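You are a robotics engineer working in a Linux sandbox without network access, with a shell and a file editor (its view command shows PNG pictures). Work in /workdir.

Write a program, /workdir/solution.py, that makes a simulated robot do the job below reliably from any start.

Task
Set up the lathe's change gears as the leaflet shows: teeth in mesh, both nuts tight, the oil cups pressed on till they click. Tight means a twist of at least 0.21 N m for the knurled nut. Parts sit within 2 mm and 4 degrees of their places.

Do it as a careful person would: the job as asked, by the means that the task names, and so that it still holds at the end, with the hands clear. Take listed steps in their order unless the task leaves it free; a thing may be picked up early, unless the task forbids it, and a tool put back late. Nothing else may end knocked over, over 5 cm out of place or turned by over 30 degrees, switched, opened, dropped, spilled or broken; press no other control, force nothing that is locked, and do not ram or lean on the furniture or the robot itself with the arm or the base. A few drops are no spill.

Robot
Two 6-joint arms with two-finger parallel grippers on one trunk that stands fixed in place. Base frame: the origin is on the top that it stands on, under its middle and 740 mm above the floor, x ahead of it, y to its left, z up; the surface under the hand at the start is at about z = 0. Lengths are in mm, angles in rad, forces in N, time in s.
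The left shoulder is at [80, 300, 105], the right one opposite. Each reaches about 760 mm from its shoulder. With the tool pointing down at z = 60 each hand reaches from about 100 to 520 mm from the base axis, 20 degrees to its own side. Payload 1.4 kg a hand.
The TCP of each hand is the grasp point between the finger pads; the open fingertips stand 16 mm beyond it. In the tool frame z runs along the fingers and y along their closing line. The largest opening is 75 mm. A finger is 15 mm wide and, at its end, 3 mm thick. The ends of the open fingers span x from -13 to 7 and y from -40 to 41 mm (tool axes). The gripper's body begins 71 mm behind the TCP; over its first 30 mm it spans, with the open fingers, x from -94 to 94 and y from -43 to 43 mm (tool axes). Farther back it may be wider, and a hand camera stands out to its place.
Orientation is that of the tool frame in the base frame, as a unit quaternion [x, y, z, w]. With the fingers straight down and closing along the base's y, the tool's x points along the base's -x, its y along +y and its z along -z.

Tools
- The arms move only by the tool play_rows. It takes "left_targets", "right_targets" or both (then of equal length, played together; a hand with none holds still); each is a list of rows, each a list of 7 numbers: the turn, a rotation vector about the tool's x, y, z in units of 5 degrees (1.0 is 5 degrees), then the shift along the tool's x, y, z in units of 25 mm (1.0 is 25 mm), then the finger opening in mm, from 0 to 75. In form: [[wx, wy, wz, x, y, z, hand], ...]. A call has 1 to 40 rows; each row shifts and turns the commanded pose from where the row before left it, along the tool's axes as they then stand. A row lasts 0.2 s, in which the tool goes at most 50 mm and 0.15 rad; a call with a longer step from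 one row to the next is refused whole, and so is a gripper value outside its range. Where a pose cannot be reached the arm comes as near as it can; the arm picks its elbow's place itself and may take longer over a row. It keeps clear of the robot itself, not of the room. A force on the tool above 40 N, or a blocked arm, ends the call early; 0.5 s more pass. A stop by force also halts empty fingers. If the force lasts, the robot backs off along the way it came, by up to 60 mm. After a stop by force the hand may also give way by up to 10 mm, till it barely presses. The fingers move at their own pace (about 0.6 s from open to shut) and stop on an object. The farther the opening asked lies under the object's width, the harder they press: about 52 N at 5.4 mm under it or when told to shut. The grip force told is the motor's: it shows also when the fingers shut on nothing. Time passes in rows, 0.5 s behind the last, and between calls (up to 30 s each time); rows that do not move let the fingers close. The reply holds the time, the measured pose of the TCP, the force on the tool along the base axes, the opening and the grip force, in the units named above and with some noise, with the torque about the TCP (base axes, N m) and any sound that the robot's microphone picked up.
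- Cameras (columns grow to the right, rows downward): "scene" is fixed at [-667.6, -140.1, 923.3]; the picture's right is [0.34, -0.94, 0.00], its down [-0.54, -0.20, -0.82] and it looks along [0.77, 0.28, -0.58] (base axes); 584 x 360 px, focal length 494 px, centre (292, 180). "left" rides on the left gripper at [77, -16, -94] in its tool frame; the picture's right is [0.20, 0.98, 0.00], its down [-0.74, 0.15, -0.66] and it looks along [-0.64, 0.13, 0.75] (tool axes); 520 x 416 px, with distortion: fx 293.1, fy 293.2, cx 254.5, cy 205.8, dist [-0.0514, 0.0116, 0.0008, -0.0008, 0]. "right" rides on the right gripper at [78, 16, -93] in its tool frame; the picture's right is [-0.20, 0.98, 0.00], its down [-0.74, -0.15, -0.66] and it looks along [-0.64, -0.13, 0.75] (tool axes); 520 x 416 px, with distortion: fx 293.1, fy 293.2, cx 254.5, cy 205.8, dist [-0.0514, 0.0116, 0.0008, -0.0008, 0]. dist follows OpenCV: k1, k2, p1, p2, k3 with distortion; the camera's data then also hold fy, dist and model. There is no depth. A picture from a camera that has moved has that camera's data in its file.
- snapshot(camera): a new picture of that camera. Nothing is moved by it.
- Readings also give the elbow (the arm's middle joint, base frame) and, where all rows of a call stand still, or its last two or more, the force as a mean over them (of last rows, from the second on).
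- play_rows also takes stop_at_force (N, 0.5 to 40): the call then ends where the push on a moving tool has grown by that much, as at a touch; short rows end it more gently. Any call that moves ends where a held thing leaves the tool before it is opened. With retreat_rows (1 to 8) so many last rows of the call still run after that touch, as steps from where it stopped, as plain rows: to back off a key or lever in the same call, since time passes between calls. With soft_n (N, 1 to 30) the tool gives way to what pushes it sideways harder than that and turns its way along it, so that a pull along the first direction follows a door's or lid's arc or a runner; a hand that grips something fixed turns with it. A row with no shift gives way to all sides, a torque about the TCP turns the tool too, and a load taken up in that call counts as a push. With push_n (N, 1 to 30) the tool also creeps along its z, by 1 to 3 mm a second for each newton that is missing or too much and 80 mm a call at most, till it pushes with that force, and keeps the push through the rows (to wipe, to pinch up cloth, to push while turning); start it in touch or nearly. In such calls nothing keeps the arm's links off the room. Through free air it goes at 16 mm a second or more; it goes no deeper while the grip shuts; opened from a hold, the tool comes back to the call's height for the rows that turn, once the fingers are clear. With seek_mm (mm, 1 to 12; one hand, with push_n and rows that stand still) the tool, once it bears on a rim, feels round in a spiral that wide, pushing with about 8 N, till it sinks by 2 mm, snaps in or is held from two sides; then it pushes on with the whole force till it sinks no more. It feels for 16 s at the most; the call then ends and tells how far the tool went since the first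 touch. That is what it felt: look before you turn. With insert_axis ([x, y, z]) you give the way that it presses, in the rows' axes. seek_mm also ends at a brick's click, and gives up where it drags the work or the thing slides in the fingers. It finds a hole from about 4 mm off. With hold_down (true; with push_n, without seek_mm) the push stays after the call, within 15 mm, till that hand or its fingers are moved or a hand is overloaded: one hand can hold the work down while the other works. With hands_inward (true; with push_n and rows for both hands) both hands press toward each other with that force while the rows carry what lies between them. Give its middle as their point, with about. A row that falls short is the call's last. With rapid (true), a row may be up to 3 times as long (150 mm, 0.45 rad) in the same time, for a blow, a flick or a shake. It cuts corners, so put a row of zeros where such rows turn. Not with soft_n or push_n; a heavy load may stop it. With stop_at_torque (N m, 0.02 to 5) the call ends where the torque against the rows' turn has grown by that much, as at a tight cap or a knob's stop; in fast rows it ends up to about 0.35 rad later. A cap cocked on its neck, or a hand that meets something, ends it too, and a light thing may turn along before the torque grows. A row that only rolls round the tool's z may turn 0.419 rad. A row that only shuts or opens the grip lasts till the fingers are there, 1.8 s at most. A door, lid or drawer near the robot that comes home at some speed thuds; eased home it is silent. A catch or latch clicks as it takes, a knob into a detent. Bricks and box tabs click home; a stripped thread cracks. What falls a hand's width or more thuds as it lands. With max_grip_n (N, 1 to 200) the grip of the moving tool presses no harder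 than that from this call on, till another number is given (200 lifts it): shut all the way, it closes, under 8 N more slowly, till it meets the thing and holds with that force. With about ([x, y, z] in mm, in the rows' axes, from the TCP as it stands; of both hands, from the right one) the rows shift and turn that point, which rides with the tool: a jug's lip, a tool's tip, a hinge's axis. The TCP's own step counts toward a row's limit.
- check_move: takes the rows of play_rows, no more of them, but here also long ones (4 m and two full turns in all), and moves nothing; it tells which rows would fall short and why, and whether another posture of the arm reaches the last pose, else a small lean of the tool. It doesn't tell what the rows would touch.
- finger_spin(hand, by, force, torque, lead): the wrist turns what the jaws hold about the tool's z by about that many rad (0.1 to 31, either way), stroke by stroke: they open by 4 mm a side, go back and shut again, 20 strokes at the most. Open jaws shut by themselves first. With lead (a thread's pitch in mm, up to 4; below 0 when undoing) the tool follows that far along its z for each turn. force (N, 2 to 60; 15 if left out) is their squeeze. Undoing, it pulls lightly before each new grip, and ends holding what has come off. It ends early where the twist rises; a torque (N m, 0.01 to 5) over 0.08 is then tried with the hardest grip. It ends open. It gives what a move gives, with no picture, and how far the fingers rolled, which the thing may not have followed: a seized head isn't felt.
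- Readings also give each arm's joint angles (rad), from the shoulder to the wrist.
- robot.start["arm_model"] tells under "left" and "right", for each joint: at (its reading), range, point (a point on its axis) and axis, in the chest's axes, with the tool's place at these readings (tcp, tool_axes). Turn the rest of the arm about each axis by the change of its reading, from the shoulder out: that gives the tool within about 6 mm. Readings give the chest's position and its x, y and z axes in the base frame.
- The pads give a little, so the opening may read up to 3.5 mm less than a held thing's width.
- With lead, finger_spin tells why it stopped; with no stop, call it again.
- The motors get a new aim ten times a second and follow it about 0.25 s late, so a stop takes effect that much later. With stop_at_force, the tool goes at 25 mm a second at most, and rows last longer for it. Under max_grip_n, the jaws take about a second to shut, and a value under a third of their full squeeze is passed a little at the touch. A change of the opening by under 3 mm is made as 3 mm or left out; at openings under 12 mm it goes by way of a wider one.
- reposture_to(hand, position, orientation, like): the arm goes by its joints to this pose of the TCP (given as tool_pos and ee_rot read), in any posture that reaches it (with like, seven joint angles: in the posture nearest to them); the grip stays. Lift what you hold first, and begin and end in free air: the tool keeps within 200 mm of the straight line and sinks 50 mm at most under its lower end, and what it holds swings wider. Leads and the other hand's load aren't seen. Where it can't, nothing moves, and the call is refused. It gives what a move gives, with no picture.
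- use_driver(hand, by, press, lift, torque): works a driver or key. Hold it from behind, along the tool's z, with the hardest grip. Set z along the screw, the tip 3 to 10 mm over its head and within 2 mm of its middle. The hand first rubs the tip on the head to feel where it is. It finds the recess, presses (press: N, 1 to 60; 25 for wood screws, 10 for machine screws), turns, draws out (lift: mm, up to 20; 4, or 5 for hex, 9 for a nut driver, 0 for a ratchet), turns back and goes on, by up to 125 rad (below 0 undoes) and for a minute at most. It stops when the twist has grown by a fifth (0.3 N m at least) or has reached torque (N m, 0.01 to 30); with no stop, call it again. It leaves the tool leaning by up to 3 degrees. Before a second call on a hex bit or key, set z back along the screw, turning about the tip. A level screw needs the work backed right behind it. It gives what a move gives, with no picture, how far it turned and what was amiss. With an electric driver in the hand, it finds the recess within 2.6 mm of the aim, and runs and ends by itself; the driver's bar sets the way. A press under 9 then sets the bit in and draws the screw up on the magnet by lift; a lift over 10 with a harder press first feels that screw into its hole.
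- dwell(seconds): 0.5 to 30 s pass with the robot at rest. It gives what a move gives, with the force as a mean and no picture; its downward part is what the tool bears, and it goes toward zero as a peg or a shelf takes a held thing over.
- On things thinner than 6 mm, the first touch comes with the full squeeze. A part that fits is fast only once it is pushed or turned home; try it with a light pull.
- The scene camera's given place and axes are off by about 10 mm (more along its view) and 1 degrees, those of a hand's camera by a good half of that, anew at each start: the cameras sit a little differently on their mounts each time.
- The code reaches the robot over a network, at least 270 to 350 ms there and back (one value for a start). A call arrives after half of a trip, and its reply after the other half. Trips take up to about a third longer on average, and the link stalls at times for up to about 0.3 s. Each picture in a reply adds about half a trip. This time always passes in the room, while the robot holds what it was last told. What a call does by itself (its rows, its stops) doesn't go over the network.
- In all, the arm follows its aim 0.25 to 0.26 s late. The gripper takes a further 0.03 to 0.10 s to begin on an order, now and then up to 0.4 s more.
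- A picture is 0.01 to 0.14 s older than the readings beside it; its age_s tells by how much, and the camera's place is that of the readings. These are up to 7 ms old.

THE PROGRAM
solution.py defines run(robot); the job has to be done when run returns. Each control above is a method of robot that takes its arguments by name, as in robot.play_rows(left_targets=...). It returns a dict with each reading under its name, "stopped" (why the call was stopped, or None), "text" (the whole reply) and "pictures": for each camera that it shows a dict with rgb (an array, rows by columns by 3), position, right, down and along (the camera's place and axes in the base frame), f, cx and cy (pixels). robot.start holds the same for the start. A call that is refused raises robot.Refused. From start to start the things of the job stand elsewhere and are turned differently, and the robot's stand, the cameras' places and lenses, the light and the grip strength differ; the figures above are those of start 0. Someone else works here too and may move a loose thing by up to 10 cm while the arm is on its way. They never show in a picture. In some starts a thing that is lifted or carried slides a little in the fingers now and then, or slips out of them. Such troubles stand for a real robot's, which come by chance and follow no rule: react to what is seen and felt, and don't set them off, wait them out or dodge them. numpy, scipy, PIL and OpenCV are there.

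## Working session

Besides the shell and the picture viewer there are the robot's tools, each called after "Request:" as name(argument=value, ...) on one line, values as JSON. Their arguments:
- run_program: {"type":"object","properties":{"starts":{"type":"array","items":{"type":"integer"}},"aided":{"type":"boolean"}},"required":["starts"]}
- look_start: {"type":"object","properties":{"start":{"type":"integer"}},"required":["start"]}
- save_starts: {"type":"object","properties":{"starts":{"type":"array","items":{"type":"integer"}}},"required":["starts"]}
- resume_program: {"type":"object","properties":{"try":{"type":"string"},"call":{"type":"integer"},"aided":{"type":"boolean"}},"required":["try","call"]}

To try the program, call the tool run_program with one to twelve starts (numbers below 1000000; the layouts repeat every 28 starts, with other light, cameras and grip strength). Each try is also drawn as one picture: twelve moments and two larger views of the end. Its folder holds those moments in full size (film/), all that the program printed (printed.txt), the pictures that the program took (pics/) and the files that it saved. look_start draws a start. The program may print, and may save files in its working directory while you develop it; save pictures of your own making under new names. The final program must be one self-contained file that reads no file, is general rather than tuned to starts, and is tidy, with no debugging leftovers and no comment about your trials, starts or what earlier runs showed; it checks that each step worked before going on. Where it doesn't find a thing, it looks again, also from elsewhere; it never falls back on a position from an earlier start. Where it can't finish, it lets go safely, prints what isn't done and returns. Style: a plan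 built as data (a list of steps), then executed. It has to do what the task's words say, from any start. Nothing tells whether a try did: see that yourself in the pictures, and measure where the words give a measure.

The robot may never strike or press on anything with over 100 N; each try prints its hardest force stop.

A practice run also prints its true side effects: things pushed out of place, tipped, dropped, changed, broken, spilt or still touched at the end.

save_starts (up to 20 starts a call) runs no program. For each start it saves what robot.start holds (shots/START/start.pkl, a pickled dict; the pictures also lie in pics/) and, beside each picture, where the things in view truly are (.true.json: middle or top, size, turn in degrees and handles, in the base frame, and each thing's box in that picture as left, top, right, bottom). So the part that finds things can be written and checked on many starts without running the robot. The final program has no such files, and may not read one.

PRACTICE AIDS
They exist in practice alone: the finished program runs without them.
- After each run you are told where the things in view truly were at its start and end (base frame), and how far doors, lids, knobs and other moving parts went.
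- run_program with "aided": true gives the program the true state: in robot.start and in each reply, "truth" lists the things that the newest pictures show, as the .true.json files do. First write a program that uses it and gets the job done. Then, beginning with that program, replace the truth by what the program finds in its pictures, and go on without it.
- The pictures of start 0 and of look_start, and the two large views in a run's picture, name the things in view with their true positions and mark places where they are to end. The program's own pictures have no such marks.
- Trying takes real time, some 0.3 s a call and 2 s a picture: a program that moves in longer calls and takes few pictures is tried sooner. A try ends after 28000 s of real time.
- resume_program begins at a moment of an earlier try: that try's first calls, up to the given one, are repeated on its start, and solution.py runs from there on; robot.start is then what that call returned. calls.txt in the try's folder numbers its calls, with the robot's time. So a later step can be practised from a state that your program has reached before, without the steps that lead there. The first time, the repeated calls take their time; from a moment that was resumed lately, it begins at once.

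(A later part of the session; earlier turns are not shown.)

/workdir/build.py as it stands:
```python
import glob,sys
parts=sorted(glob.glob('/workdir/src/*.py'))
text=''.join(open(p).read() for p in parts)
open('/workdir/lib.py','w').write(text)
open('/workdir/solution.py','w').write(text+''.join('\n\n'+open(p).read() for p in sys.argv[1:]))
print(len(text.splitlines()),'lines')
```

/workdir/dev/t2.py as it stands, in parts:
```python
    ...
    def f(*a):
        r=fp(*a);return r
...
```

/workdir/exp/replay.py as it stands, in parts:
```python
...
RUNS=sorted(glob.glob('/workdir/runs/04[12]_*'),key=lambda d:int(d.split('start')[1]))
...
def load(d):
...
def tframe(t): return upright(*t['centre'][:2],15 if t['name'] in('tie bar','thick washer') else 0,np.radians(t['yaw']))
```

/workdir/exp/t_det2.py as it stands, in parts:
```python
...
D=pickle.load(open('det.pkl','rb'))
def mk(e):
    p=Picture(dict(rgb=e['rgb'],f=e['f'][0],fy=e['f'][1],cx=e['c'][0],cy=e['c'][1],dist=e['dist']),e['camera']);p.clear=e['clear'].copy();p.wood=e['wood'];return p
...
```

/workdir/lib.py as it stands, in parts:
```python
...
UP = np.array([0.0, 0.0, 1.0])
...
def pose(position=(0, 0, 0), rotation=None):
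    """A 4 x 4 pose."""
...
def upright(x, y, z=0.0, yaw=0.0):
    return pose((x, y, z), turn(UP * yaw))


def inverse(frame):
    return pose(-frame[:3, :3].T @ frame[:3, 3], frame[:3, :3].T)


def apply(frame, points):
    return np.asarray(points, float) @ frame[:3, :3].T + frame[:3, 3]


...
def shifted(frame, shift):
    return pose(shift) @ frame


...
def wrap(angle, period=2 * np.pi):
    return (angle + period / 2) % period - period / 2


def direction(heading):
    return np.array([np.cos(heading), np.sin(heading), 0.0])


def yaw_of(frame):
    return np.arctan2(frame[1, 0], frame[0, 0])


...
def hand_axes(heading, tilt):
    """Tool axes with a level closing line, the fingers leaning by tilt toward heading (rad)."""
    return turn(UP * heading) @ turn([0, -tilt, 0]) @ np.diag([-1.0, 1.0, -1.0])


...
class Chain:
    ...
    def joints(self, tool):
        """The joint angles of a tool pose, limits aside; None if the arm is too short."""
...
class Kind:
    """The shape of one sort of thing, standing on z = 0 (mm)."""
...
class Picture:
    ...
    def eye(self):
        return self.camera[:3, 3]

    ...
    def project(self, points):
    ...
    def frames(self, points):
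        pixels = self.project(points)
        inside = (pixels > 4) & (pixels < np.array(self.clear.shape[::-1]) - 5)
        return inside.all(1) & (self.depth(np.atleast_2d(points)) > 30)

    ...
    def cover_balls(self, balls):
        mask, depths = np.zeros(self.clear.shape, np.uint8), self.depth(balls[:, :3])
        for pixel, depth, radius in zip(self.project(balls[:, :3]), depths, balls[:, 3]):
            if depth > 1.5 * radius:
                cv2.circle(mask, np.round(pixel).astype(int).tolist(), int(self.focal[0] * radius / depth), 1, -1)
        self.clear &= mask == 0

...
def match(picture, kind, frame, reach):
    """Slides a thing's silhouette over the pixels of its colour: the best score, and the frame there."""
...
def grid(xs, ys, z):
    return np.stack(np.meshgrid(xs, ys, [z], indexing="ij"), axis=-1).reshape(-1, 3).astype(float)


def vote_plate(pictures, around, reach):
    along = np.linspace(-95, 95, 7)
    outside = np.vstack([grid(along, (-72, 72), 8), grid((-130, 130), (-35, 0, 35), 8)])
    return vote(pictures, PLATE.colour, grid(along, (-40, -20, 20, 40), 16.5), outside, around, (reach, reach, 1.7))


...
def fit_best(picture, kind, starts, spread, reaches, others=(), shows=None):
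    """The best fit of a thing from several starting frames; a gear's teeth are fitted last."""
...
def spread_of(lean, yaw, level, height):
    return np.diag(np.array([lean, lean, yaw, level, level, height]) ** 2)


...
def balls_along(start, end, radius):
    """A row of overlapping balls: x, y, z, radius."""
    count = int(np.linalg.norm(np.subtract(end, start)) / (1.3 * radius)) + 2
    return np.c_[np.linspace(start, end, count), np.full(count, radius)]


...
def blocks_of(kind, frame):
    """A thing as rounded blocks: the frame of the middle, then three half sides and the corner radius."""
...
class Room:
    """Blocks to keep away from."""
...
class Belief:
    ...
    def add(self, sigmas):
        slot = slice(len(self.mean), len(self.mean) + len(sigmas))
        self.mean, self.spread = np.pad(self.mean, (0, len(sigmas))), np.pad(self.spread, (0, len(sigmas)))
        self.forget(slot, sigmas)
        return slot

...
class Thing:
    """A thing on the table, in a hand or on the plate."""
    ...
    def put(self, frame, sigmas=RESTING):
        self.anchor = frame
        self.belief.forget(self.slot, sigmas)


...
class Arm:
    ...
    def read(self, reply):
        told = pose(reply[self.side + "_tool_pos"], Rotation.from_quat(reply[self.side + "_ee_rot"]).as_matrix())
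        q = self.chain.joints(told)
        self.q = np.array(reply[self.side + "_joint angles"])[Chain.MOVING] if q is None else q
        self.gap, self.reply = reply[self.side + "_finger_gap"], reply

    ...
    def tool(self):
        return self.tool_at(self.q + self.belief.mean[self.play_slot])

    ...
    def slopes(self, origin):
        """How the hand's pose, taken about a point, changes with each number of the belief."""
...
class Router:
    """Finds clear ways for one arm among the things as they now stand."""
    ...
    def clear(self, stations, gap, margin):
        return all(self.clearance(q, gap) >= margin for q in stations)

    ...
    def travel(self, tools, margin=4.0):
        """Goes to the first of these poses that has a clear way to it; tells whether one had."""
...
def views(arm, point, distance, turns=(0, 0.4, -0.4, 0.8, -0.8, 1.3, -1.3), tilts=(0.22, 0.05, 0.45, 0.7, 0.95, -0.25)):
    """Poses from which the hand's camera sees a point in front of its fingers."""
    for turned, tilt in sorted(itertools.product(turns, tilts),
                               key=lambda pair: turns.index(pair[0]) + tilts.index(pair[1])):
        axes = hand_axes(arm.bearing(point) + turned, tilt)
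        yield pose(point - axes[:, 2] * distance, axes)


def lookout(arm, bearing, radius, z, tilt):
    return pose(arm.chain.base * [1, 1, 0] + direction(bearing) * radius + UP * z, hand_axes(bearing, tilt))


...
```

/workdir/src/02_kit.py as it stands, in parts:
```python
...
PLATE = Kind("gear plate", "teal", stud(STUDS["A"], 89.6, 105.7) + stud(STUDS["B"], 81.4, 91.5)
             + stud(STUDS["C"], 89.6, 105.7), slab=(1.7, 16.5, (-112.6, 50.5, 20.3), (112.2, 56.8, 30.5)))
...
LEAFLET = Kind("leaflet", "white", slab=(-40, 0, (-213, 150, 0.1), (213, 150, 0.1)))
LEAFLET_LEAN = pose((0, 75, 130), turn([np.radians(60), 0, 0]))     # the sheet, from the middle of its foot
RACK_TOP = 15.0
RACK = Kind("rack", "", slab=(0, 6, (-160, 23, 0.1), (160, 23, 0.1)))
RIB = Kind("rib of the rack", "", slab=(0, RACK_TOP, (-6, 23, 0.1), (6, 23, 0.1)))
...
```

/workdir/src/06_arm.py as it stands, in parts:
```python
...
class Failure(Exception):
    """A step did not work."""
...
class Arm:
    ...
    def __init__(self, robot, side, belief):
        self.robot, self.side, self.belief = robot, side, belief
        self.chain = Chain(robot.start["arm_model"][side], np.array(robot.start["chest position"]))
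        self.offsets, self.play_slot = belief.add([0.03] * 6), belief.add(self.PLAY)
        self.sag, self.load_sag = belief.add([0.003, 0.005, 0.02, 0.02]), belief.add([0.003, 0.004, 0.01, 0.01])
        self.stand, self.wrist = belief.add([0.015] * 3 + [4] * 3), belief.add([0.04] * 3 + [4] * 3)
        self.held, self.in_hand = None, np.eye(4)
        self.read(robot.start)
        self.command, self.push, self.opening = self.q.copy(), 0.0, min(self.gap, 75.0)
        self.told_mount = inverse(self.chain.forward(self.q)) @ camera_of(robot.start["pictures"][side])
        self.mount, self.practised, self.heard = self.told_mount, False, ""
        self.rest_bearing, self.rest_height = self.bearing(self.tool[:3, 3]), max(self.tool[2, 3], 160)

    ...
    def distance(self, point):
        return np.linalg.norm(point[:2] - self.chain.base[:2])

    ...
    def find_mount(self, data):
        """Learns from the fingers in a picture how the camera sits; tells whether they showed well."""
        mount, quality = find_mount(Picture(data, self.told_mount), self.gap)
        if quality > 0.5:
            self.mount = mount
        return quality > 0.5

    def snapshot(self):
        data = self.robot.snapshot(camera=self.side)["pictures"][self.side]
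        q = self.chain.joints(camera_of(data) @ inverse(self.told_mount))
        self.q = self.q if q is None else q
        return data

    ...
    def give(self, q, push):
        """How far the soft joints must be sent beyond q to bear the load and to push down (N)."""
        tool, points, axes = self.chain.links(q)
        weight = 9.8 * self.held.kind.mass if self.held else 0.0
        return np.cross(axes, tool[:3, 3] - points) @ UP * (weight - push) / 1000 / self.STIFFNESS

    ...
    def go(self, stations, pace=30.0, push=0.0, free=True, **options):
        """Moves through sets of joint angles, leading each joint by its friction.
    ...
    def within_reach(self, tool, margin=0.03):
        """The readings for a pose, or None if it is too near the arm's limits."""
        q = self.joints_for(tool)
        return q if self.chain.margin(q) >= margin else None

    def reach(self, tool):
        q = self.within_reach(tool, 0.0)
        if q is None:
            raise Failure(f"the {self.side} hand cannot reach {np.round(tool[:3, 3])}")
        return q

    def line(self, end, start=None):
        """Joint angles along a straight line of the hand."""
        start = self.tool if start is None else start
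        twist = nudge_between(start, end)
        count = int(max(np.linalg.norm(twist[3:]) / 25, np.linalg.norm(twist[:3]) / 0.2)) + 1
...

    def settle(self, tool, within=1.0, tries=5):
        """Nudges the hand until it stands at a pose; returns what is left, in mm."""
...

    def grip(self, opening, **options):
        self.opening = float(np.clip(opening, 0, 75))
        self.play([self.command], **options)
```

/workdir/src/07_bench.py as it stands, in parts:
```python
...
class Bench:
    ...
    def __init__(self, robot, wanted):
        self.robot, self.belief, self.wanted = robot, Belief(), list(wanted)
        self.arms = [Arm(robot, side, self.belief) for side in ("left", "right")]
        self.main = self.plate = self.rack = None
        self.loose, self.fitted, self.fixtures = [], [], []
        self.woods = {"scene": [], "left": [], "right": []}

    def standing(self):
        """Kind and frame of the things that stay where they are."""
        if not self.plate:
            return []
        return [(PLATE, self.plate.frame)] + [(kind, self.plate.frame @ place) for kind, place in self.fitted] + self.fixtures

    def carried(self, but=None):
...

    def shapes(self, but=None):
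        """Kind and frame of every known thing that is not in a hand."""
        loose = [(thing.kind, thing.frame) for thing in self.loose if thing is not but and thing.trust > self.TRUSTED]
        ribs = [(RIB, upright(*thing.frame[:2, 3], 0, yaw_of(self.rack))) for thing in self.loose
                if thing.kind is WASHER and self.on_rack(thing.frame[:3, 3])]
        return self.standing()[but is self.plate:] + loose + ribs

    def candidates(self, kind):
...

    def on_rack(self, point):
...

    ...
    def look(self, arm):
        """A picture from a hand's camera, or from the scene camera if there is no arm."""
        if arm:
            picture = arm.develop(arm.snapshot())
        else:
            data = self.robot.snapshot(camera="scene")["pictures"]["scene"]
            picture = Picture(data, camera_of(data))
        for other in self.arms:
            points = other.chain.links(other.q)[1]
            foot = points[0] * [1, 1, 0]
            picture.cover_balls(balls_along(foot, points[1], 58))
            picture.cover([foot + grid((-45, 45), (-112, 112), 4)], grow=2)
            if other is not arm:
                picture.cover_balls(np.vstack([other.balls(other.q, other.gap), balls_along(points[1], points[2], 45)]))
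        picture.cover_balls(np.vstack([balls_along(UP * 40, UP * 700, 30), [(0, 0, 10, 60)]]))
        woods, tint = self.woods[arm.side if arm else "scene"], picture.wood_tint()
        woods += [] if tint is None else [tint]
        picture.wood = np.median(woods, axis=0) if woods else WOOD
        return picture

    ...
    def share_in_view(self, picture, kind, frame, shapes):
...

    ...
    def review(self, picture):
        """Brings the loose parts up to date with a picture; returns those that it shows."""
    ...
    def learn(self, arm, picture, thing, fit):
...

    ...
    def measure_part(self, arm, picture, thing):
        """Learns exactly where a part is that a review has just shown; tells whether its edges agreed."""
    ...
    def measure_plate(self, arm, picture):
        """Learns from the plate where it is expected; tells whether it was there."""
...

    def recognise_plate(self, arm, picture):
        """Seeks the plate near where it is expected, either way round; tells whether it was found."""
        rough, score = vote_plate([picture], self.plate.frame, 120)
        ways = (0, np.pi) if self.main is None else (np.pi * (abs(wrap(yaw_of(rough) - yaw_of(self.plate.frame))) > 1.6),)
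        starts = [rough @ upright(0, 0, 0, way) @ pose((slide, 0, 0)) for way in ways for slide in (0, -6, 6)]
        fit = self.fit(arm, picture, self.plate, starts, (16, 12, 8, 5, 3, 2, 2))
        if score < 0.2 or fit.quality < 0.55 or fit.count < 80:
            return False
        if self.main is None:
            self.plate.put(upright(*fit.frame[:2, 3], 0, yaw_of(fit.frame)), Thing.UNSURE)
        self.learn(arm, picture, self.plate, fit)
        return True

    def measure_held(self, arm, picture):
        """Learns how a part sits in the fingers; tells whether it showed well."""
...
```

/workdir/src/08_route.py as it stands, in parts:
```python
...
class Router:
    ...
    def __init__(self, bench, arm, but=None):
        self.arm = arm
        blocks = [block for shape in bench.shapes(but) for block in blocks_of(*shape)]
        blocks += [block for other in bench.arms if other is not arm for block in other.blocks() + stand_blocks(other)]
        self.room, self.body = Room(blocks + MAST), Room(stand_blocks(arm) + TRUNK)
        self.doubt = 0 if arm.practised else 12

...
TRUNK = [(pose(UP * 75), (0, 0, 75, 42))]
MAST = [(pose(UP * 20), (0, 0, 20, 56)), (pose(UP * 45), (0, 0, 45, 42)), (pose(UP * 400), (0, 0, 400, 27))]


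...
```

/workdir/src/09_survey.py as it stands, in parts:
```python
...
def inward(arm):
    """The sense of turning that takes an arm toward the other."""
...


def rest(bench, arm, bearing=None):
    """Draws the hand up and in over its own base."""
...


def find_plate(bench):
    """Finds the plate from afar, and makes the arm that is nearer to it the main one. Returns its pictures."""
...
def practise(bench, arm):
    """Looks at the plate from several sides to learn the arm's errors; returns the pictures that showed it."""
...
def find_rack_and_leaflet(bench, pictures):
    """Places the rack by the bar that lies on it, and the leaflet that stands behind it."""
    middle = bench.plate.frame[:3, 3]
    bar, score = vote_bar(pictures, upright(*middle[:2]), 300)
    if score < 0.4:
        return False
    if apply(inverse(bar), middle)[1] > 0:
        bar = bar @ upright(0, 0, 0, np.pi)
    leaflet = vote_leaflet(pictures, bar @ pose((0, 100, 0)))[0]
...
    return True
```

View /workdir/view/a.png

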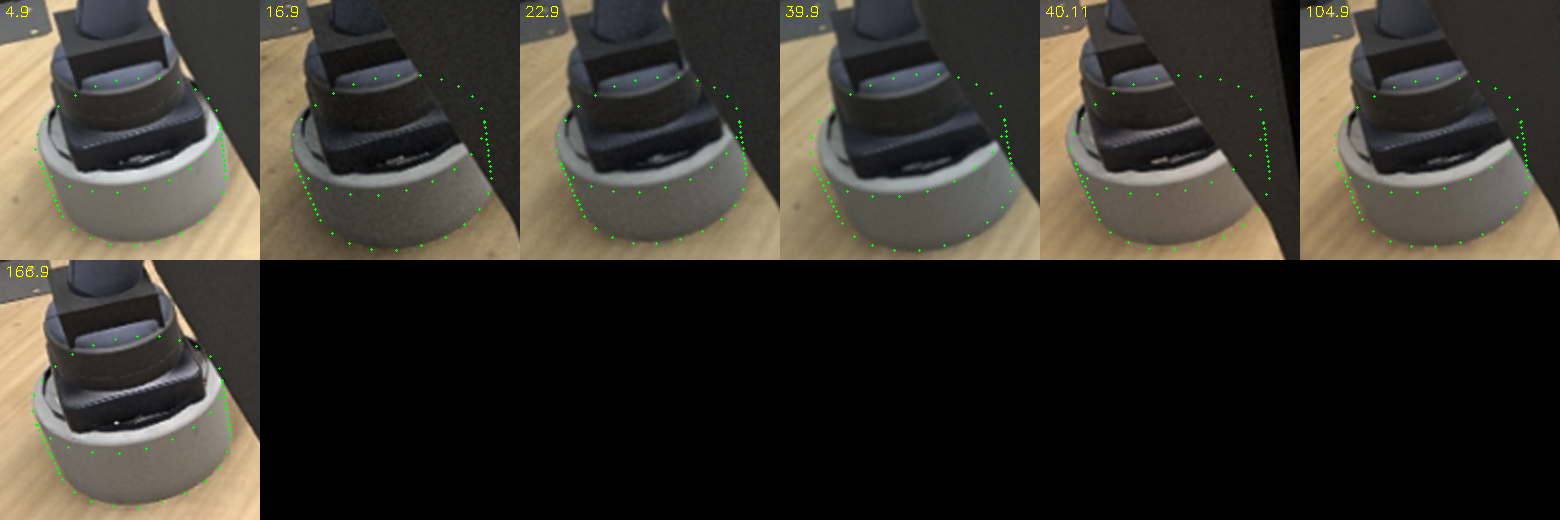

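```bash
cd /workdir/exp && cat > t_foot.py <<'EOF'
from t_det2 import *
MASTK=Kind("mast", "", ((0, 42, 43, 90, 0), (0, 27, 90, 800, 0)))
P=[]
for n,v in D.items():
    if n in(69,71,101,133): continue
    t=[t for t in v['T'] if t['name']=='gear plate'][0];G=v['plate']@inverse(tframe(t))
    for i,e in enumerate(v['pics'][:-1]):
        p=mk(e);p.clear[:]=True;tool=None
        u=p.project(apply(G,[0,0,20]))[0]
        if p.frames(apply(G,[[0,0,0],[40,40,0],[-40,-40,0],[40,-40,0],[-40,40,0]])).all() and (abs(u[0]-255)>70 or u[1]<110) and np.linalg.norm(p.eye)<420: P.append((p,G,n))
print(len(P))
for r in (46,47,48,49):
  for h in (40,42,44):
    K=Kind('f','steel',((0,r,0,h,0),));F=[fit_best(p,K,[G],spread_of(.003,.003,4,.5),(8,5,3,2,2),[(MASTK,G)]) for p,G,n in P]
    print(r,h,np.mean([f.quality for f in F]).round(2),np.mean([f.count for f in F]).round(),np.mean([(inverse(G)@f.frame)[:3,3]*[1,1 if n!=9 else -1,1] for f,(p,G,n) in zip(F,P)],0))
EOF
python t_foot.py
```

```text
10
46 40 0.38 43.0 [2.  0.8 0. ]
46 42 0.35 42.0 [1.8 1.1 0. ]
46 44 0.4 43.0 [1.6 2.1 0. ]
47 40 0.4 43.0 [1.4 0.6 0. ]
47 42 0.42 43.0 [1.3 0.5 0. ]
47 44 0.48 43.0 [1.2 1.4 0. ]
48 40 0.41 44.0 [ 0.6 -0.6  0. ]
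48 42 0.44 43.0 [ 0.7 -0.2  0.1]
48 44 0.54 43.0 [0.5 0.7 0.1]
49 40 0.44 44.0 [-0.  -1.5  0.1]
49 42 0.5 44.0 [-0.1 -1.1  0.1]
49 44 0.64 44.0 [-0.3 -0.1  0.1]
```

```bash
cd /workdir/exp && sed -i 's/(46,47,48,49)/(48.5,49.5,50.5)/; s/(40,42,44)/(44,45,46,47)/; s/(0, 42, 43, 90, 0)/(0, 42, 46, 90, 0)/' t_foot.py && python t_foot.py
```

```text
10
48.5 44 0.6 44.0 [0.1 0.3 0.1]
48.5 45 0.56 44.0 [0.1 0.9 0. ]
48.5 46 0.52 44.0 [ 0.1  1.6 -0. ]
48.5 47 0.47 44.0 [ 0.2  2.  -0. ]
49.5 44 0.7 44.0 [-0.6 -0.6  0.1]
49.5 45 0.68 43.0 [-0.7 -0.1  0. ]
49.5 46 0.57 43.0 [-0.7  0.4 -0. ]
49.5 47 0.51 44.0 [-0.7  0.9 -0. ]
50.5 44 0.75 44.0 [-1.3 -1.9 -0. ]
50.5 45 0.7 44.0 [-1.4 -1.4 -0.1]
50.5 46 0.56 43.0 [-1.4 -1.1 -0.1]
50.5 47 0.53 44.0 [-1.4 -1.  -0.1]
```

```bash
cd /workdir && python - <<'EOF'
s=open('src/02_kit.py').read()
s=s.replace('''RACK_TOP = 15.0
''','''FOOT = Kind("foot of the robot's mast", "steel", ((0, 50, 0, 44, 0),))
MAST = Kind("mast", "", ((0, 42, 46, 90, 0), (0, 27, 90, 800, 0)))
RACK_TOP = 15.0
''')
open('src/02_kit.py','w').write(s)

s=open('src/07_bench.py').read()
s=s.replace('''        self.loose, self.fitted, self.fixtures = [], [], []
''','''        self.foot = Thing(self.belief, FOOT, np.eye(4), (0.003, 0.003, 0.003, 1.5, 1.5, 0.5))
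        self.loose, self.fixed = [], []     # fixed: kind and frame, in the plate's frame
''')
s=s.replace('''    def standing(self):
        """Kind and frame of the things that stay where they are."""
        if not self.plate:
            return []
        return [(PLATE, self.plate.frame)] + [(kind, self.plate.frame @ place) for kind, place in self.fitted] + self.fixtures
''','''    def standing(self, but=None):
        """Kind and frame of the things that stay where they are."""
        return ([(thing.kind, thing.frame) for thing in (self.plate, self.foot) if thing not in (None, but)]
                + [(kind, self.plate.frame @ place) for kind, place in self.fixed] + [(MAST, self.foot.frame)])
''')
s=s.replace("yaw_of(self.rack)))","yaw_of(self.plate.frame @ self.rack)))").replace("self.standing()[but is self.plate:] + loose","self.standing(but) + loose")
s=s.replace("        return self.rack is not None and (np.abs(apply(inverse(self.rack), point)[:2]) < (215, 38)).all()","        return (np.abs(apply(inverse(self.plate.frame @ self.rack), point)[:2]) < (165, 38)).all()")
s=s.replace("        picture.cover_balls(np.vstack([balls_along(UP * 40, UP * 700, 30), [(0, 0, 10, 60)]]))\n","")
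s=s.replace('''    def recognise_plate(''','''    def measure_foot(self, arm, picture):
        """Learns from the foot of the mast, which stands at the origin; tells whether it showed well."""
        frame = self.foot.frame
        if self.share_in_view(picture, FOOT, frame, self.carried()) < 0.75 or np.linalg.norm(picture.eye) > 450:
            return False
        score, rough = match(picture, FOOT, frame, 40)
        starts = [frame, rough] + [shifted(rough, direction(way) * 10) for way in np.arange(4) * np.pi / 2]
        fit = self.fit(arm, picture, self.foot, starts, (10, 7, 5, 3, 2, 2))
        if score < 0.2 or fit.quality < 0.62 or fit.count < 25:
            return False
        self.learn(arm, picture, self.foot, fit)
        return True

    def recognise_plate(''')
open('src/07_bench.py','w').write(s)

s=open('src/08_route.py').read()
s=s.replace("Room(blocks + MAST)","Room(blocks)").replace('''MAST = [(pose(UP * 20), (0, 0, 20, 56)), (pose(UP * 45), (0, 0, 45, 42)), (pose(UP * 400), (0, 0, 400, 27))]
''','')
open('src/08_route.py','w').write(s)

s=open('src/09_survey.py').read()
s=s.replace('''    bench.rack, bench.fixtures = bar, [(LEAFLET, leaflet @ LEAFLET_LEAN), (RACK, bar @ pose((52, 0, 0)))]
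''','''    bench.rack = inverse(bench.plate.frame) @ bar @ pose((52, 0, 0))
    bench.fixed = [(LEAFLET, inverse(bench.plate.frame) @ leaflet @ LEAFLET_LEAN), (RACK, bench.rack)]
''')
open('src/09_survey.py','w').write(s)
EOF
python build.py dev/common.py dev/t2.py && cat > exp/t_foot2.py <<'EOF'
from replay import *
for d in RUNS:
    b,LOG,T,n=load(d);P=[look(b,e)[1] for e in LOG[:3]]
    t=[t for t in T if t['name']=='gear plate'][0]
    fr,sc=vote_plate(P,pose((300,0,0)),450);b.plate=Thing(b.belief,PLATE,fr,Thing.UNSURE);k=0;out=[]
    of=b.fit
    def f(*a):
        b.last=of(*a);return b.last
    b.fit=f
    for e in LOG[3:]:
        if e['side']!=LOG[-1]['side']: continue
        arm,p=look(b,e)
        if k<4: k+=bool(k and b.measure_plate(arm,p) or b.recognise_plate(arm,p))
        else:
            b.main=arm;ok=b.measure_plate(arm,p);b.last=None;o2=b.measure_foot(arm,p)
            out.append('P'*ok+('' if b.last is None else f"F{b.last.quality:.2f}/{b.last.count}/{match(p,FOOT,np.eye(4),40)[0]:.2f}{'!' if o2 else ''}"))
    print(n,round(sc,2),b.plate.frame[:2,3]-t['centre'][:2],np.degrees(wrap(yaw_of(b.plate.frame)-np.radians(t['yaw']))).round(1),out,b.belief.mean[arm.offsets]*1000)
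EOF
cd exp && python t_foot2.py
```

```text
1398 lines
4 0.47 [ 0.5 -0.2] 0.1 ['', 'P', 'P', 'PF0.97/30/0.49!', 'P', 'F1.00/35/0.57!', '', 'P', 'P', ''] [ -2.6   5.7   1.4  -5.7 -22.8  11.4]
9 0.99 [-4.7  3.1] 0.4 ['', 'P', 'P', 'P', '', 'F0.86/22/0.53', '', 'P', 'P', 'P'] [ -9.7   4.3  -2.7  15.7 -47.2  -1.2]
16 0.79 [-0.   4.6] 1.0 ['', '', 'P', 'P', 'P', 'F0.93/28/0.56!', 'P', 'P', 'P', ''] [ -5.6  -2.4   1.1   3.6  12.3 -13.5]
22 0.69 [-0.7  3. ] 0.3 ['PF0.97/31/0.51!', '', 'F0.97/31/0.56!', '', 'P', 'P', 'P'] [-4.3  3.8 -0.3  1.6  1.5 16.5]
39 0.84 [ 3.6 -2.2] 0.2 ['', 'P', 'P', 'P', 'P', 'F1.00/29/0.55!', '', 'P', 'P', ''] [  7.5  -0.3  -7.3 -17.9  -1.2  -6.9]
40 1.06 [-8.   2.3] 0.0 ['', 'P', 'P', 'PF0.95/20/0.53', '', 'F1.00/21/0.59', '', 'P', 'P', 'P'] [-10.6  -3.9   2.3  23.1 -30.9 -20.7]
69 0.64 [ 8.2 15.2] 1.9 ['', 'P', 'P', ''] [  7.9  13.2  -9.3 -29.4 -73.1  22.1]
71 0.8 [25.6 -7.6] -1.3 ['', 'P', 'P', ''] [  9.6   8.3 -28.2 -65.5 -12.2   5.8]
101 0.98 [-22. -11.] -1.2 ['', '', 'P', 'PF0.73/11/0.51', 'P', 'PF1.00/12/0.53', 'P', 'P', 'P', ''] [ -2.6  -2.8  13.4  44.4 -81.1  25.3]
104 1.02 [-1.6 -0.4] 0.7 ['P', 'P', 'P', 'P', '', 'F1.00/29/0.54!', '', '', 'P', ''] [ -5.4   9.   -2.4  13.5 -11.8  17. ]
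133 0.82 [20.3  4.8] 0.5 ['', 'P', 'P', 'P'] [-21.1   1.4  -8.5 -59.7 -61.9 -65. ]
166 1.22 [ 1.6 -1.5] -0.5 ['', 'P', 'P', 'PF0.97/37/0.49!', 'P', 'F0.94/36/0.54!', '', 'P', 'P', 'P'] [ 12.3  -4.2  -7.5 -12.8  19.8 -20.4]
```

```bash
cd /workdir && sed -i 's/fit.quality < 0.62 or fit.count < 25/fit.quality < 0.7 or fit.count < 20/; s/if score < 0.2 or fit.quality < 0.7 or/if score < 0.3 or fit.quality < 0.7 or/' src/07_bench.py && python build.py dev/common.py dev/t2.py && cat > exp/t_foot3.py <<'EOF'
from replay import *
for sig,rad in ((99,350),(5,350)):
  print(sig,rad)
  for d in RUNS:
    b,LOG,T,n=load(d);P=[look(b,e)[1] for e in LOG[:3]]
    t=[t for t in T if t['name']=='gear plate'][0]
    for a in b.arms:
        q0=a.q;tool=lookout(a,0,rad,60,0);a.q=a.chain.joints(tool);b.belief.learn(a.slopes(tool[:3,3])[3:],np.zeros((3,3)),np.eye(3)/sig**2,np.zeros(3));a.q=q0
    fr,sc=vote_plate(P,pose((300,0,0)),450);b.plate=Thing(b.belief,PLATE,fr,Thing.UNSURE);k=0;out=[]
    for e in LOG[3:]:
        if e['side']!=LOG[-1]['side']: continue
        arm,p=look(b,e)
        if k<4: k+=bool(k and b.measure_plate(arm,p) or b.recognise_plate(arm,p));e4=b.plate.frame[:2,3]-t['centre'][:2]
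        else:
            b.main=arm;ok=b.measure_plate(arm,p);o2=b.measure_foot(arm,p);out.append('P'*ok+'F'*o2)
    m=b.belief.mean
    print(n,e4,b.plate.frame[:2,3]-t['centre'][:2],np.degrees(wrap(yaw_of(b.plate.frame)-np.radians(t['yaw']))).round(1),''.join(out),(m[arm.offsets]*1000).round(),(m[arm.wrist]*[1e3,1e3,1e3,1,1,1]).round(),(m[arm.stand]*[1e3,1e3,1e3,1,1,1]).round())
EOF
cd exp && python t_foot3.py
```

```text
1398 lines
99 350
4 [ 3.3 -2.9] [ 0.5 -0.2] 0.1 PPPFPFPP [ -3.   5.   1.  -6. -23.  11.] [  1.  -0. -10.  -2.  -1.  -0.] [  4. -18.   1.   1.   4.  -1.]
9 [-4.1  5.2] [-2.  -5.7] -0.5 PPPFPPP [-24.   0.  -0.  15. -52.  -2.] [ 2.  6.  2. -2.  0. -0.] [ -4. -17.  -6.   2.  -4.  -1.]
16 [-1.2  2.6] [-0.   4.6] 1.0 PPPFPPP [ -5.  -3.   1.   4.  12. -14.] [-4.  4. 14. -2.  2. -1.] [  2. -14.   1.   0.  -0.  -0.]
22 [ 0.1 -3.7] [-0.7  3. ] 0.3 PFFPPP [-4.  4.  0.  1.  2. 16.] [ -3.   1. -26.  -1.  -0.  -1.] [  0. -18.   1.   1.   2.  -0.]
39 [ 5.8 -0.4] [ 3.6 -2.1] 0.2 PPPPFPP [  8.   0.  -7. -18.  -1.  -7.] [ 0.  6. 13. -1.  0.  0.] [  3. -10.  -2.  -0.   1.  -0.]
40 [-6.3 -2.9] [-5.1  9.5] 1.1 PPPFFPPP [-24.  -3.   2.  25. -30. -21.] [-2.  6. 34. -1.  2.  0.] [ -0. -15.   6.   1.   2.  -1.]
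69 [14.3  7.5] [ 7.7 15.4] 2.0 PP [  9.  13.  -8. -30. -72.  20.] [ 3. -1. 25. -1.  1.  2.] [ -6. -18.   2.  -0.  -0.  -1.]
71 [27.7 -6.2] [25.7 -7.4] -1.3 PP [  9.   8. -28. -66. -12.   6.] [ -4.  -1. -14.  -2.  -0.   3.] [ 6. -1. -2. -0.  0. -2.]
101 [ -9.2 -16.5] [-21.6 -10.7] -1.1 PPPPPPP [ -5.  -1.  15.  44. -82.  27.] [ -4.   1. -31.  -1.  -2.  -3.] [  9. -12.   1.   0.  -0.   2.]
104 [-1.8 -3.4] [-1.6 -0.4] 0.7 PPPPFP [ -5.   9.  -2.  14. -12.  17.] [ -6.  -1. -25.  -2.  -1.   1.] [  2. -19.   1.   1.   2.  -1.]
133 [24.1  3.6] [16.6  0.9] -0.0 PPPPP [-22.   1.  -8. -49. -75. -63.] [-17.  -1.  82.  -2.   0.  -0.] [ 7. -4.  5. -0.  0. -1.]
166 [4.3 3.3] [ 1.7 -1.6] -0.5 PPPFPFPPP [ 12.  -4.  -8. -13.  20. -20.] [-2.  0. 25. -1.  2. -0.] [ 0. -7. -3. -1. -2. -0.]
5 350
4 [ 2.1 -0.7] [0.2 0.2] 0.2 PPPFPFPP [ -3.   6.   3.  -6. -23.  11.] [  1.  -0. -11.  -2.  -1.  -1.] [  4. -19.   1.   0.   4.  -1.]
9 [-0.4  1.2] [-1.  -2.4] -0.0 PPPFPPP [-16.   5.  -1.  16. -48.  -1.] [-2.  4.  3. -2. -0. -1.] [ -4. -18.  -4.   3.  -3.  -1.]
16 [-2.2  0.2] [-0.3  2.3] 0.5 PPPFPPP [  1.  -3.   2.   4.  13. -14.] [-4.  4. 13. -2.  1. -1.] [  1. -14.  -0.   2.  -1.  -0.]
22 [ 0.3 -2. ] [0.  1.5] 0.1 PFFPPP [-1.  4. -0.  1.  2. 16.] [ -3.   0. -27.  -0.  -0.  -1.] [  0. -18.   0.   2.   2.  -0.]
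39 [2.  0.2] [ 2.1 -0.4] 0.5 PPPPFPP [  2.  -1.  -4. -20.  -1.  -7.] [ 0.  6. 13. -1.  0. -0.] [  3. -10.  -1.  -3.   1.   0.]
40 [-3.6 -1.6] [-3.6  2.6] 0.0 PPPFPPP [-10.  -3.   2.  24. -31. -23.] [-2.  6. 32. -1.  2.  0.] [  0. -15.   3.   4.   0.  -1.]
69 [10.3 -2.3] [9.7 2.2] -0.1 PP [-21.  11.  -3. -31. -72.  23.] [ 2. -1. 19. -1.  1.  2.] [ -5. -18.  -5.  -4.  -2.  -1.]
71 [11.9  1. ] [14.5 -2.4] -0.8 PP [  0.   1. -17. -70. -14.   7.] [ -4.  -0. -10.  -2.  -0.   3.] [  4.  -6.  -0. -11.   1.  -1.]
101 [ -3.3 -12.7] [-3.1  2.5] 0.8 PPPFPPPP [-30.  -3.  11.  47. -80.  36.] [ -3.   3. -25.  -1.  -1.  -1.] [  9. -13.   7.  12.   7.   1.]
104 [-0.4 -1.9] [-1.5 -0.6] 0.7 PPPPFP [ -4.   7.  -0.  13. -11.  17.] [ -5.   0. -25.  -2.  -1.   1.] [  2. -19.   1.   1.   2.  -1.]
133 [10.1  2.9] [9.8 0.5] -0.2 PPPPP [-16.  -3.  -2. -53. -71. -67.] [-12.  -1.  75.  -2.   1.  -1.] [ 7. -7.  4. -6.  0. -1.]
166 [1.  1.5] [ 0.9 -0.2] -0.3 PPPFPFPPP [  9.  -5.  -5. -14.  20. -21.] [-2.  0. 25. -1.  2. -0.] [ 0. -7. -2. -2. -2. -0.]
```

```bash
cd /workdir && python - <<'EOF'
s=open('src/06_arm.py').read()
s=s.replace("belief.add([0.03] * 6)","belief.add([0.015] * 3 + [0.05] * 3)").replace("belief.add([0.015] * 3 + [4] * 3)","belief.add([0.015] * 3 + [12] * 3)")
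open('src/06_arm.py','w').write(s)
EOF
python build.py dev/common.py dev/t2.py; cd exp; sed -i 's/((99,350),(5,350))/((4,330),)/' t_foot3.py; python t_foot3.py
```

```text
1398 lines
4 330
4 [ 0.6 -0.7] [-0.1  0.9] 0.2 PPPFPFPP [ -2.   4.   3.  -6. -23.  16.] [ 1.  1. -6. -2. -1. -0.] [  3. -19.   2.  -0.   4.  -1.]
9 [-1.  1.] [ 0.8 -2.2] 0.5 PPPFPPP [ -5.   3.  -1.  18. -48.  -5.] [-1.  4.  7. -2.  0. -1.] [ -4. -15.  -5.   6.  -6.  -1.]
16 [-0.1 -1.4] [-0.1  1.3] 0.4 PPPFPPP [  1.  -2.   1.   6.  13. -21.] [-4.  4.  6. -2.  1. -1.] [  1. -14.  -1.   3.  -2.  -1.]
22 [-0.2 -1.7] [0.6 1. ] -0.0 PFFPPP [ 1.  3.  0.  1.  2. 24.] [ -3.   0. -19.  -1.  -0.  -1.] [  0. -17.  -1.   3.   2.  -0.]
39 [-0.1 -1.4] [0.8 0.3] 0.8 PPPPFPP [ -0.  -2.  -0. -24.  -1. -13.] [ 1.  6.  7. -1. -0. -0.] [  3. -10.   0.  -4.   1.   1.]
40 [-2.3 -1.4] [-0.1  1.4] -0.3 PPPFPPP [ -3.  -3.   1.  26. -31. -44.] [-2.  6. 11. -1.  1. -0.] [ -0. -15.   3.   9.   1.  -1.]
69 [ 2.7 -1.7] [ 0.3 -0.3] 0.9 PP [ -4.   6.  -1. -38. -75.  45.] [ 3. -1. -2. -2.  0.  1.] [ -9. -16.  -4. -10. -11.  -1.]
71 [0.7 0.4] [-0.1 -1.2] -1.0 PP [  1.  -1.  -3. -89. -21.  11.] [-12.   2.  -3.  -2.  -0.   1.] [  4.  -4.  -1. -25.   4.   2.]
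101 [-1.9 -4.7] [-0.2  1.3] -0.1 PPPFPPPP [-11.  -2.   4.  52. -82.  49.] [ -5.   3. -11.  -1.  -0.  -1.] [ 10. -12.  11.  18.   9.   1.]
104 [-1.9 -1. ] [-0.8  0.1] 0.5 PPPFP [-0.  6.  3.  7. -9. 29.] [ -3.   1. -15.  -2.  -0.   1.] [  0. -18.   0.   2.   3.   1.]
133 [1.4 1.6] [0.7 1. ] -0.6 PPPPP [  -5.   -1.   -2.  -56.  -69. -100.] [-10.  -1.  39.  -1.   0.   0.] [  5.  -9.   5. -15.   3.  -1.]
166 [ 0.2 -0. ] [0.  0.7] -0.0 PPPFPFPPP [  4.  -5.  -2. -15.  20. -34.] [-2.  1. 12. -1.  1. -0.] [ 0. -8. -4. -4. -2. -0.]
```

```bash
cd /workdir
python - <<'EOF'
import re
s=open('src/07_bench.py').read()
a=s.index('    def measure_foot(');b=s.index('    def recognise_plate(')
s=s[:a]+s[b:]
s=s.replace('''        self.foot = Thing(self.belief, FOOT, np.eye(4), (0.003, 0.003, 0.003, 1.5, 1.5, 0.5))
''','')
s=s.replace('''        return ([(thing.kind, thing.frame) for thing in (self.plate, self.foot) if thing not in (None, but)]
                + [(kind, self.plate.frame @ place) for kind, place in self.fixed] + [(MAST, self.foot.frame)])
''','''        plate = [] if self.plate in (None, but) else [(PLATE, self.plate.frame)]
        return plate + [(kind, self.plate.frame @ place) for kind, place in self.fixed] + [(MAST, np.eye(4))]
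''')
open('src/07_bench.py','w').write(s)
s=open('src/02_kit.py').read()
s=s.replace('''FOOT = Kind("foot of the robot's mast", "steel", ((0, 50, 0, 44, 0),))
MAST = Kind("mast", "", ((0, 42, 46, 90, 0), (0, 27, 90, 800, 0)))
''','''MAST = Kind("the robot's mast", "", ((0, 53, 0, 46, 0), (0, 46, 46, 65, 0), (0, 38, 65, 100, 0), (0, 27, 100, 800, 0)))
''')
open('src/02_kit.py','w').write(s)
s=open('src/06_arm.py').read()
s=s.replace('''        self.read(robot.start)
        self.command''','''        # Whatever the joints' errors, the readings place the hand about right in the middle of its reach.
        middle = pose(self.chain.base * [1, 1, 0] + (330, 0, 60), hand_axes(0, 0))
        self.q = self.chain.joints(middle)
        belief.learn(self.slopes(middle[:3, 3])[3:], np.zeros((3, 3)), np.eye(3) / 4 ** 2, np.zeros(3))
        self.read(robot.start)
        self.command''')
s=s.replace('''    def grip(self, opening, **options):''','''    def holds(self, kind):
        """Whether the fingers are shut on something as wide as this kind."""
        return self.opening == 0 and -4 < self.gap - kind.grip[0] < 2.5

    def grip(self, opening, **options):''')
open('src/06_arm.py','w').write(s)

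s=open('src/09_survey.py').read()
s+='''

def take_turn(bench, arm):
    """Gets the other arm out of the way and this one ready; tells whether it is."""
    for other in bench.arms:
        if other is not arm and other.distance(other.tool[:3, 3]) > 215:
            rest(bench, other)
    if not arm.practised:
        practise(bench, arm)
    return arm.practised


def look_round(bench, arm):
    """Takes a picture and learns from all that it shows; returns it, and the loose parts in it."""
    picture = bench.look(arm)
    bench.measure_plate(arm, picture)
    return picture, bench.review(picture)


def sweep(arm, radius, tilt, bearings):
    """For each bearing, poses that look outward over the table."""
    for bearing in bearings:
        yield arm, [lookout(arm, bearing * inward(arm), radius + farther, z, tilt + lean)
                    for z in (155, 180) for farther in (0, 40, -60, -110) for lean in (0, 0.15, 0.3)]


def near_sweep(arm):
    return sweep(arm, 130, 0.02, (-0.7, -0.1, 0.5, 1.1, 1.7, 2.2))


def survey(bench):
    """Finds the plate, the rack and the leaflet, and the parts that lie near."""
    for arm in bench.arms:
        if not any(arm.find_mount(data) for data in itertools.chain([bench.robot.start["pictures"][arm.side]],
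                                                                    (arm.snapshot() for _ in range(2)))):
            print(f"The {arm.side} fingers do not show well in their camera.")
    pictures = find_plate(bench)
    for arm, poses in near_sweep(bench.main):
        if Router(bench, arm).travel(poses):
            pictures.append(bench.look(arm))
            bench.measure_plate(arm, pictures[-1])
    if not find_rack_and_leaflet(bench, pictures):
        raise Failure("the tie bar was not found on its rack")
    for picture in pictures:
        bench.review(picture)


def search(bench, kind):
    """Looks from one place after another until a part of this kind is known."""
    main, helper = sorted(bench.arms, key=lambda arm: arm is not bench.main)
    hints = [(main, views(main, bench.last_known, 150, turns=(turned, turned / 2))) for turned in (0, 0.9, -0.9)]
    far = (1.9, 1.4, 0.9, 0.4, -0.1, -0.6)
    for arm, poses in itertools.chain(hints * (bench.last_known is not None), sweep(main, 300, 0.25, far), near_sweep(main),
                                      near_sweep(helper), sweep(helper, 300, 0.25, far[:4])):
        if bench.candidates(kind):
            break
        if take_turn(bench, arm):
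            arm.opening = 0.0
            if Router(bench, arm).travel(poses):
                look_round(bench, arm)
    bench.last_known = None
    if not bench.candidates(kind):
        raise Failure(f"no {kind.name} was found")
'''
open('src/09_survey.py','w').write(s)
s=open('src/07_bench.py').read()
s=s.replace("self.main = self.plate = self.rack = None","self.main = self.plate = self.rack = self.last_known = None")
open('src/07_bench.py','w').write(s)
EOF
cat > src/10_fetch.py <<'EOF'


# ---------------------------------------------------------------- picking up and setting down

TURNS = (0, 0.3, -0.3, 0.6, -0.6, 0.9, -0.9, 1.2, -1.2, 1.5, -1.5, 1.8, -1.8)
TILTS = (0.22, 0.35, 0.1, 0.47, -0.05, -0.2, 0.6, -0.35, 0.7, 0.8, -0.5, 0.9)


@dataclass
class Grasp:
    """One way to take hold of a part: the heading and tilt of the fingers, and how far they open beyond it."""
    arm: Arm
    kind: Kind
    heading: float
    tilt: float
    spare: float = 24.0

    @property
    def opening(self):
        return self.kind.grip[0] + self.spare

    def tool(self, frame, above=0.0):
        """The hand's pose round a part that stands at this frame."""
        heading = self.heading
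        if self.kind.slab:
            heading += wrap(yaw_of(frame) - heading, np.pi)
        axes = hand_axes(heading, self.tilt)
        position = frame[:3, 3] - axes @ [4.5 * self.tilt, 0, 12] * [1, 1, 0]
        return pose(position + UP * (self.kind.grip[1] + 16 * np.cos(self.tilt) + 7 * abs(np.sin(self.tilt)) + above), axes)

    def hover(self, frame):
        return self.tool(frame, self.kind.height - self.kind.grip[1] + 25)

    def clearance(self, router, frame):
        """The least room that the hand has on its way down and while it shuts."""
        low, high = (self.arm.within_reach(tool, 0.05) for tool in (self.tool(frame), self.hover(frame)))
        if low is None or high is None:
            return -np.inf
        return min(router.clearance(q, gap) for q, gap in
                   ((low, self.opening), (low, self.kind.grip[0]), ((low + high) / 2, self.opening), (high, self.opening)))


def grasps(bench, thing, suits):
    """Clear ways to take a part, the best first: roomy ones, and those that suit what comes next."""
    kind, frame = thing.kind, thing.frame
    ranked = []
    for arm in bench.arms:
        router, bearing = Router(bench, arm, but=thing), arm.bearing(frame[:3, 3])
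        headings = yaw_of(frame) + np.array([0, np.pi]) if kind.slab else bearing + np.array(TURNS)
        for tilt in TILTS:
            suited = None
            for heading, spare in itertools.product(headings, (24, 14)):
                grasp = Grasp(arm, kind, heading, tilt, spare)
                room = grasp.clearance(router, frame)
                if room > 1:
                    if suited is None:
                        suited = arm is bench.main and suits(inverse(grasp.tool(frame)) @ frame)
                    cost = 3 * abs(tilt - TILTS[0]) + 0.5 * abs(wrap(heading - bearing)) + (24 - spare) / 12
                    ranked.append((cost + 0.6 * max(8 - room, 0) + 4 * (not suited) + 2 * (arm is not bench.main), grasp))
            if ranked and min(cost for cost, _ in ranked) < 0.5:
                break
        if ranked and min(cost for cost, _ in ranked) < 6:
            break
    return [grasp for _, grasp in sorted(ranked, key=lambda pair: pair[0])]


def approach(bench, kind, suits):
    """Takes a hand to just above a part and measures it from there; returns the part and the grasp."""
    for _ in range(8):
        search(bench, kind)
        for thing, grasp in ((thing, grasp) for thing in bench.candidates(kind) for grasp in grasps(bench, thing, suits)[:12]):
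            arm, expected = grasp.arm, thing.frame
            if take_turn(bench, arm):
                arm.opening = grasp.opening
                if Router(bench, arm).travel([grasp.hover(expected)], margin=0):
                    break
        else:
            raise Failure(f"there is no clear way to the {kind.name}")
        picture, seen = look_round(bench, arm)
        if thing not in seen or not bench.measure_part(arm, picture, thing):
            thing.trust, bench.last_known = min(thing.trust, bench.TRUSTED), expected[:3, 3]
        elif (np.linalg.norm((thing.frame - expected)[:3, 3]) < 12
              and grasp.clearance(Router(bench, arm, but=thing), thing.frame) > 1):
            return thing, grasp
    raise Failure(f"no {kind.name} could be seen well from close by")


def lift(arm, height):
    """Raises the hand by a height, or as far as it reaches."""
    for share in (1, 0.6, 0.3):
        top = shifted(arm.tool, UP * height * share)
        if arm.within_reach(top) is not None:
            return arm.go(arm.line(top), pace=15)


def take_hold(arm, thing, grasp):
    """Goes down round a part and shuts the fingers on it."""
    tool = grasp.tool(thing.frame)
    arm.go(arm.line(shifted(tool, UP * (thing.kind.height - thing.kind.grip[1] + 4))), pace=15)
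    arm.go(arm.line(shifted(tool, UP * 3)), pace=8)
    arm.settle(tool, 1.2)
    if arm.tool[2, 3] - tool[2, 3] > 3.5:
        raise Failure(f"the fingers did not get down round the {thing.kind.name}")
    arm.grip(0)
    if not arm.holds(thing.kind):
        raise Failure(f"the fingers missed the {thing.kind.name}")
    arm.held, arm.in_hand = thing, inverse(arm.tool) @ thing.frame
    arm.in_hand[1, 3] -= apply(arm.in_hand, UP * (thing.kind.grip[1] + 5))[1]
    if thing.kind.slab:
        arm.in_hand = inverse(tool) @ thing.frame @ pose((0, 0, tool[2, 3] - arm.tool[2, 3]))


def let_go(bench, arm, kind, spare=14):
    """Opens the fingers and draws them up off whatever lies between them."""
    arm.held = None
    arm.command, arm.push = arm.q + arm.give(arm.q, 0), 0.0
    arm.grip(max(kind.grip[0], arm.gap * (arm.opening == 0)) + spare)
    lift(arm, kind.height - kind.grip[1] + 25)


def check_hold(bench, arm):
    if not arm.holds(arm.held.kind):
        raise Failure(f"the {arm.held.kind.name} slipped out of the fingers")


def turned_to(arm, frame, heading):
    """The hand's pose that puts the held part at a frame, turned about its axis so that the hand has this heading."""
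    tool = frame @ inverse(arm.in_hand)
    return frame @ upright(0, 0, 0, heading - yaw_of(tool @ upright(0, 0, 0, np.pi / 2)) + np.pi / 2) @ inverse(arm.in_hand)


def free_places(bench, arm, kind):
    """Bare places before the plate that lie well for the main arm and for this one."""
    middle, room = bench.plate.frame[:3, 3], Room([block for shape in bench.shapes() for block in blocks_of(*shape)])
    places = [place for place in grid(np.arange(-260, 261, 20), np.arange(-260, 261, 20), 0) + middle * [1, 1, 0]
              if place[0] > 60 and apply(inverse(bench.plate.frame @ bench.rack), place)[1] < -40
              and room.clearance(np.r_[place + UP * 10, kind.radius][None]) > 45]
    return sorted(places, key=lambda place: abs(bench.main.distance(place) - 320) + abs(arm.distance(place) - 320))


def set_down(bench, arm):
    """Stands the held part on a free place of the table."""
    thing, router = arm.held, Router(bench, arm)
    for place, turned in itertools.product(free_places(bench, arm, thing.kind)[:150:3], TURNS[:9:2] + TURNS[1:9:2]):
        heading, frame = arm.bearing(place) + turned, pose(place)
        low = arm.within_reach(turned_to(arm, frame, heading), 0.05)
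        if (low is not None and router.clearance(low, thing.kind.grip[0] + 14, loaded=False) > 4
                and router.travel([turned_to(arm, shifted(frame, UP * 20), heading)], margin=0)):
            break
    else:
        raise Failure(f"there is no place to set the {thing.kind.name} down")
    check_hold(bench, arm)
    bench.measure_held(arm, look_round(bench, arm)[0])
    arm.settle(turned_to(arm, shifted(frame, UP * 6), heading), 2.0)
    arm.go(arm.line(turned_to(arm, shifted(frame, -UP * 2), heading)), pace=3, push=1.5)
    stood = arm.tool @ arm.in_hand
    thing.put(upright(*stood[:2, 3], 0, yaw_of(stood)))
    bench.loose.append(thing)
    let_go(bench, arm, thing.kind)


def fetch(bench, kind, suits):
    """Takes a part into the main hand, in a grip that suits; by way of the table if no such grip reaches it."""
    for _ in range(4):
        thing, grasp = approach(bench, kind, suits)
        arm, bench.last_known = grasp.arm, thing.frame[:3, 3]
        take_hold(arm, thing, grasp)
        bench.loose.remove(thing)
        lift(arm, 25)
        check_hold(bench, arm)
        if arm is bench.main and suits(arm.in_hand):
            return
        set_down(bench, arm)
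    raise Failure(f"the {kind.name} could not be taken in a suitable grip")
EOF
```

```text
(no output)
```

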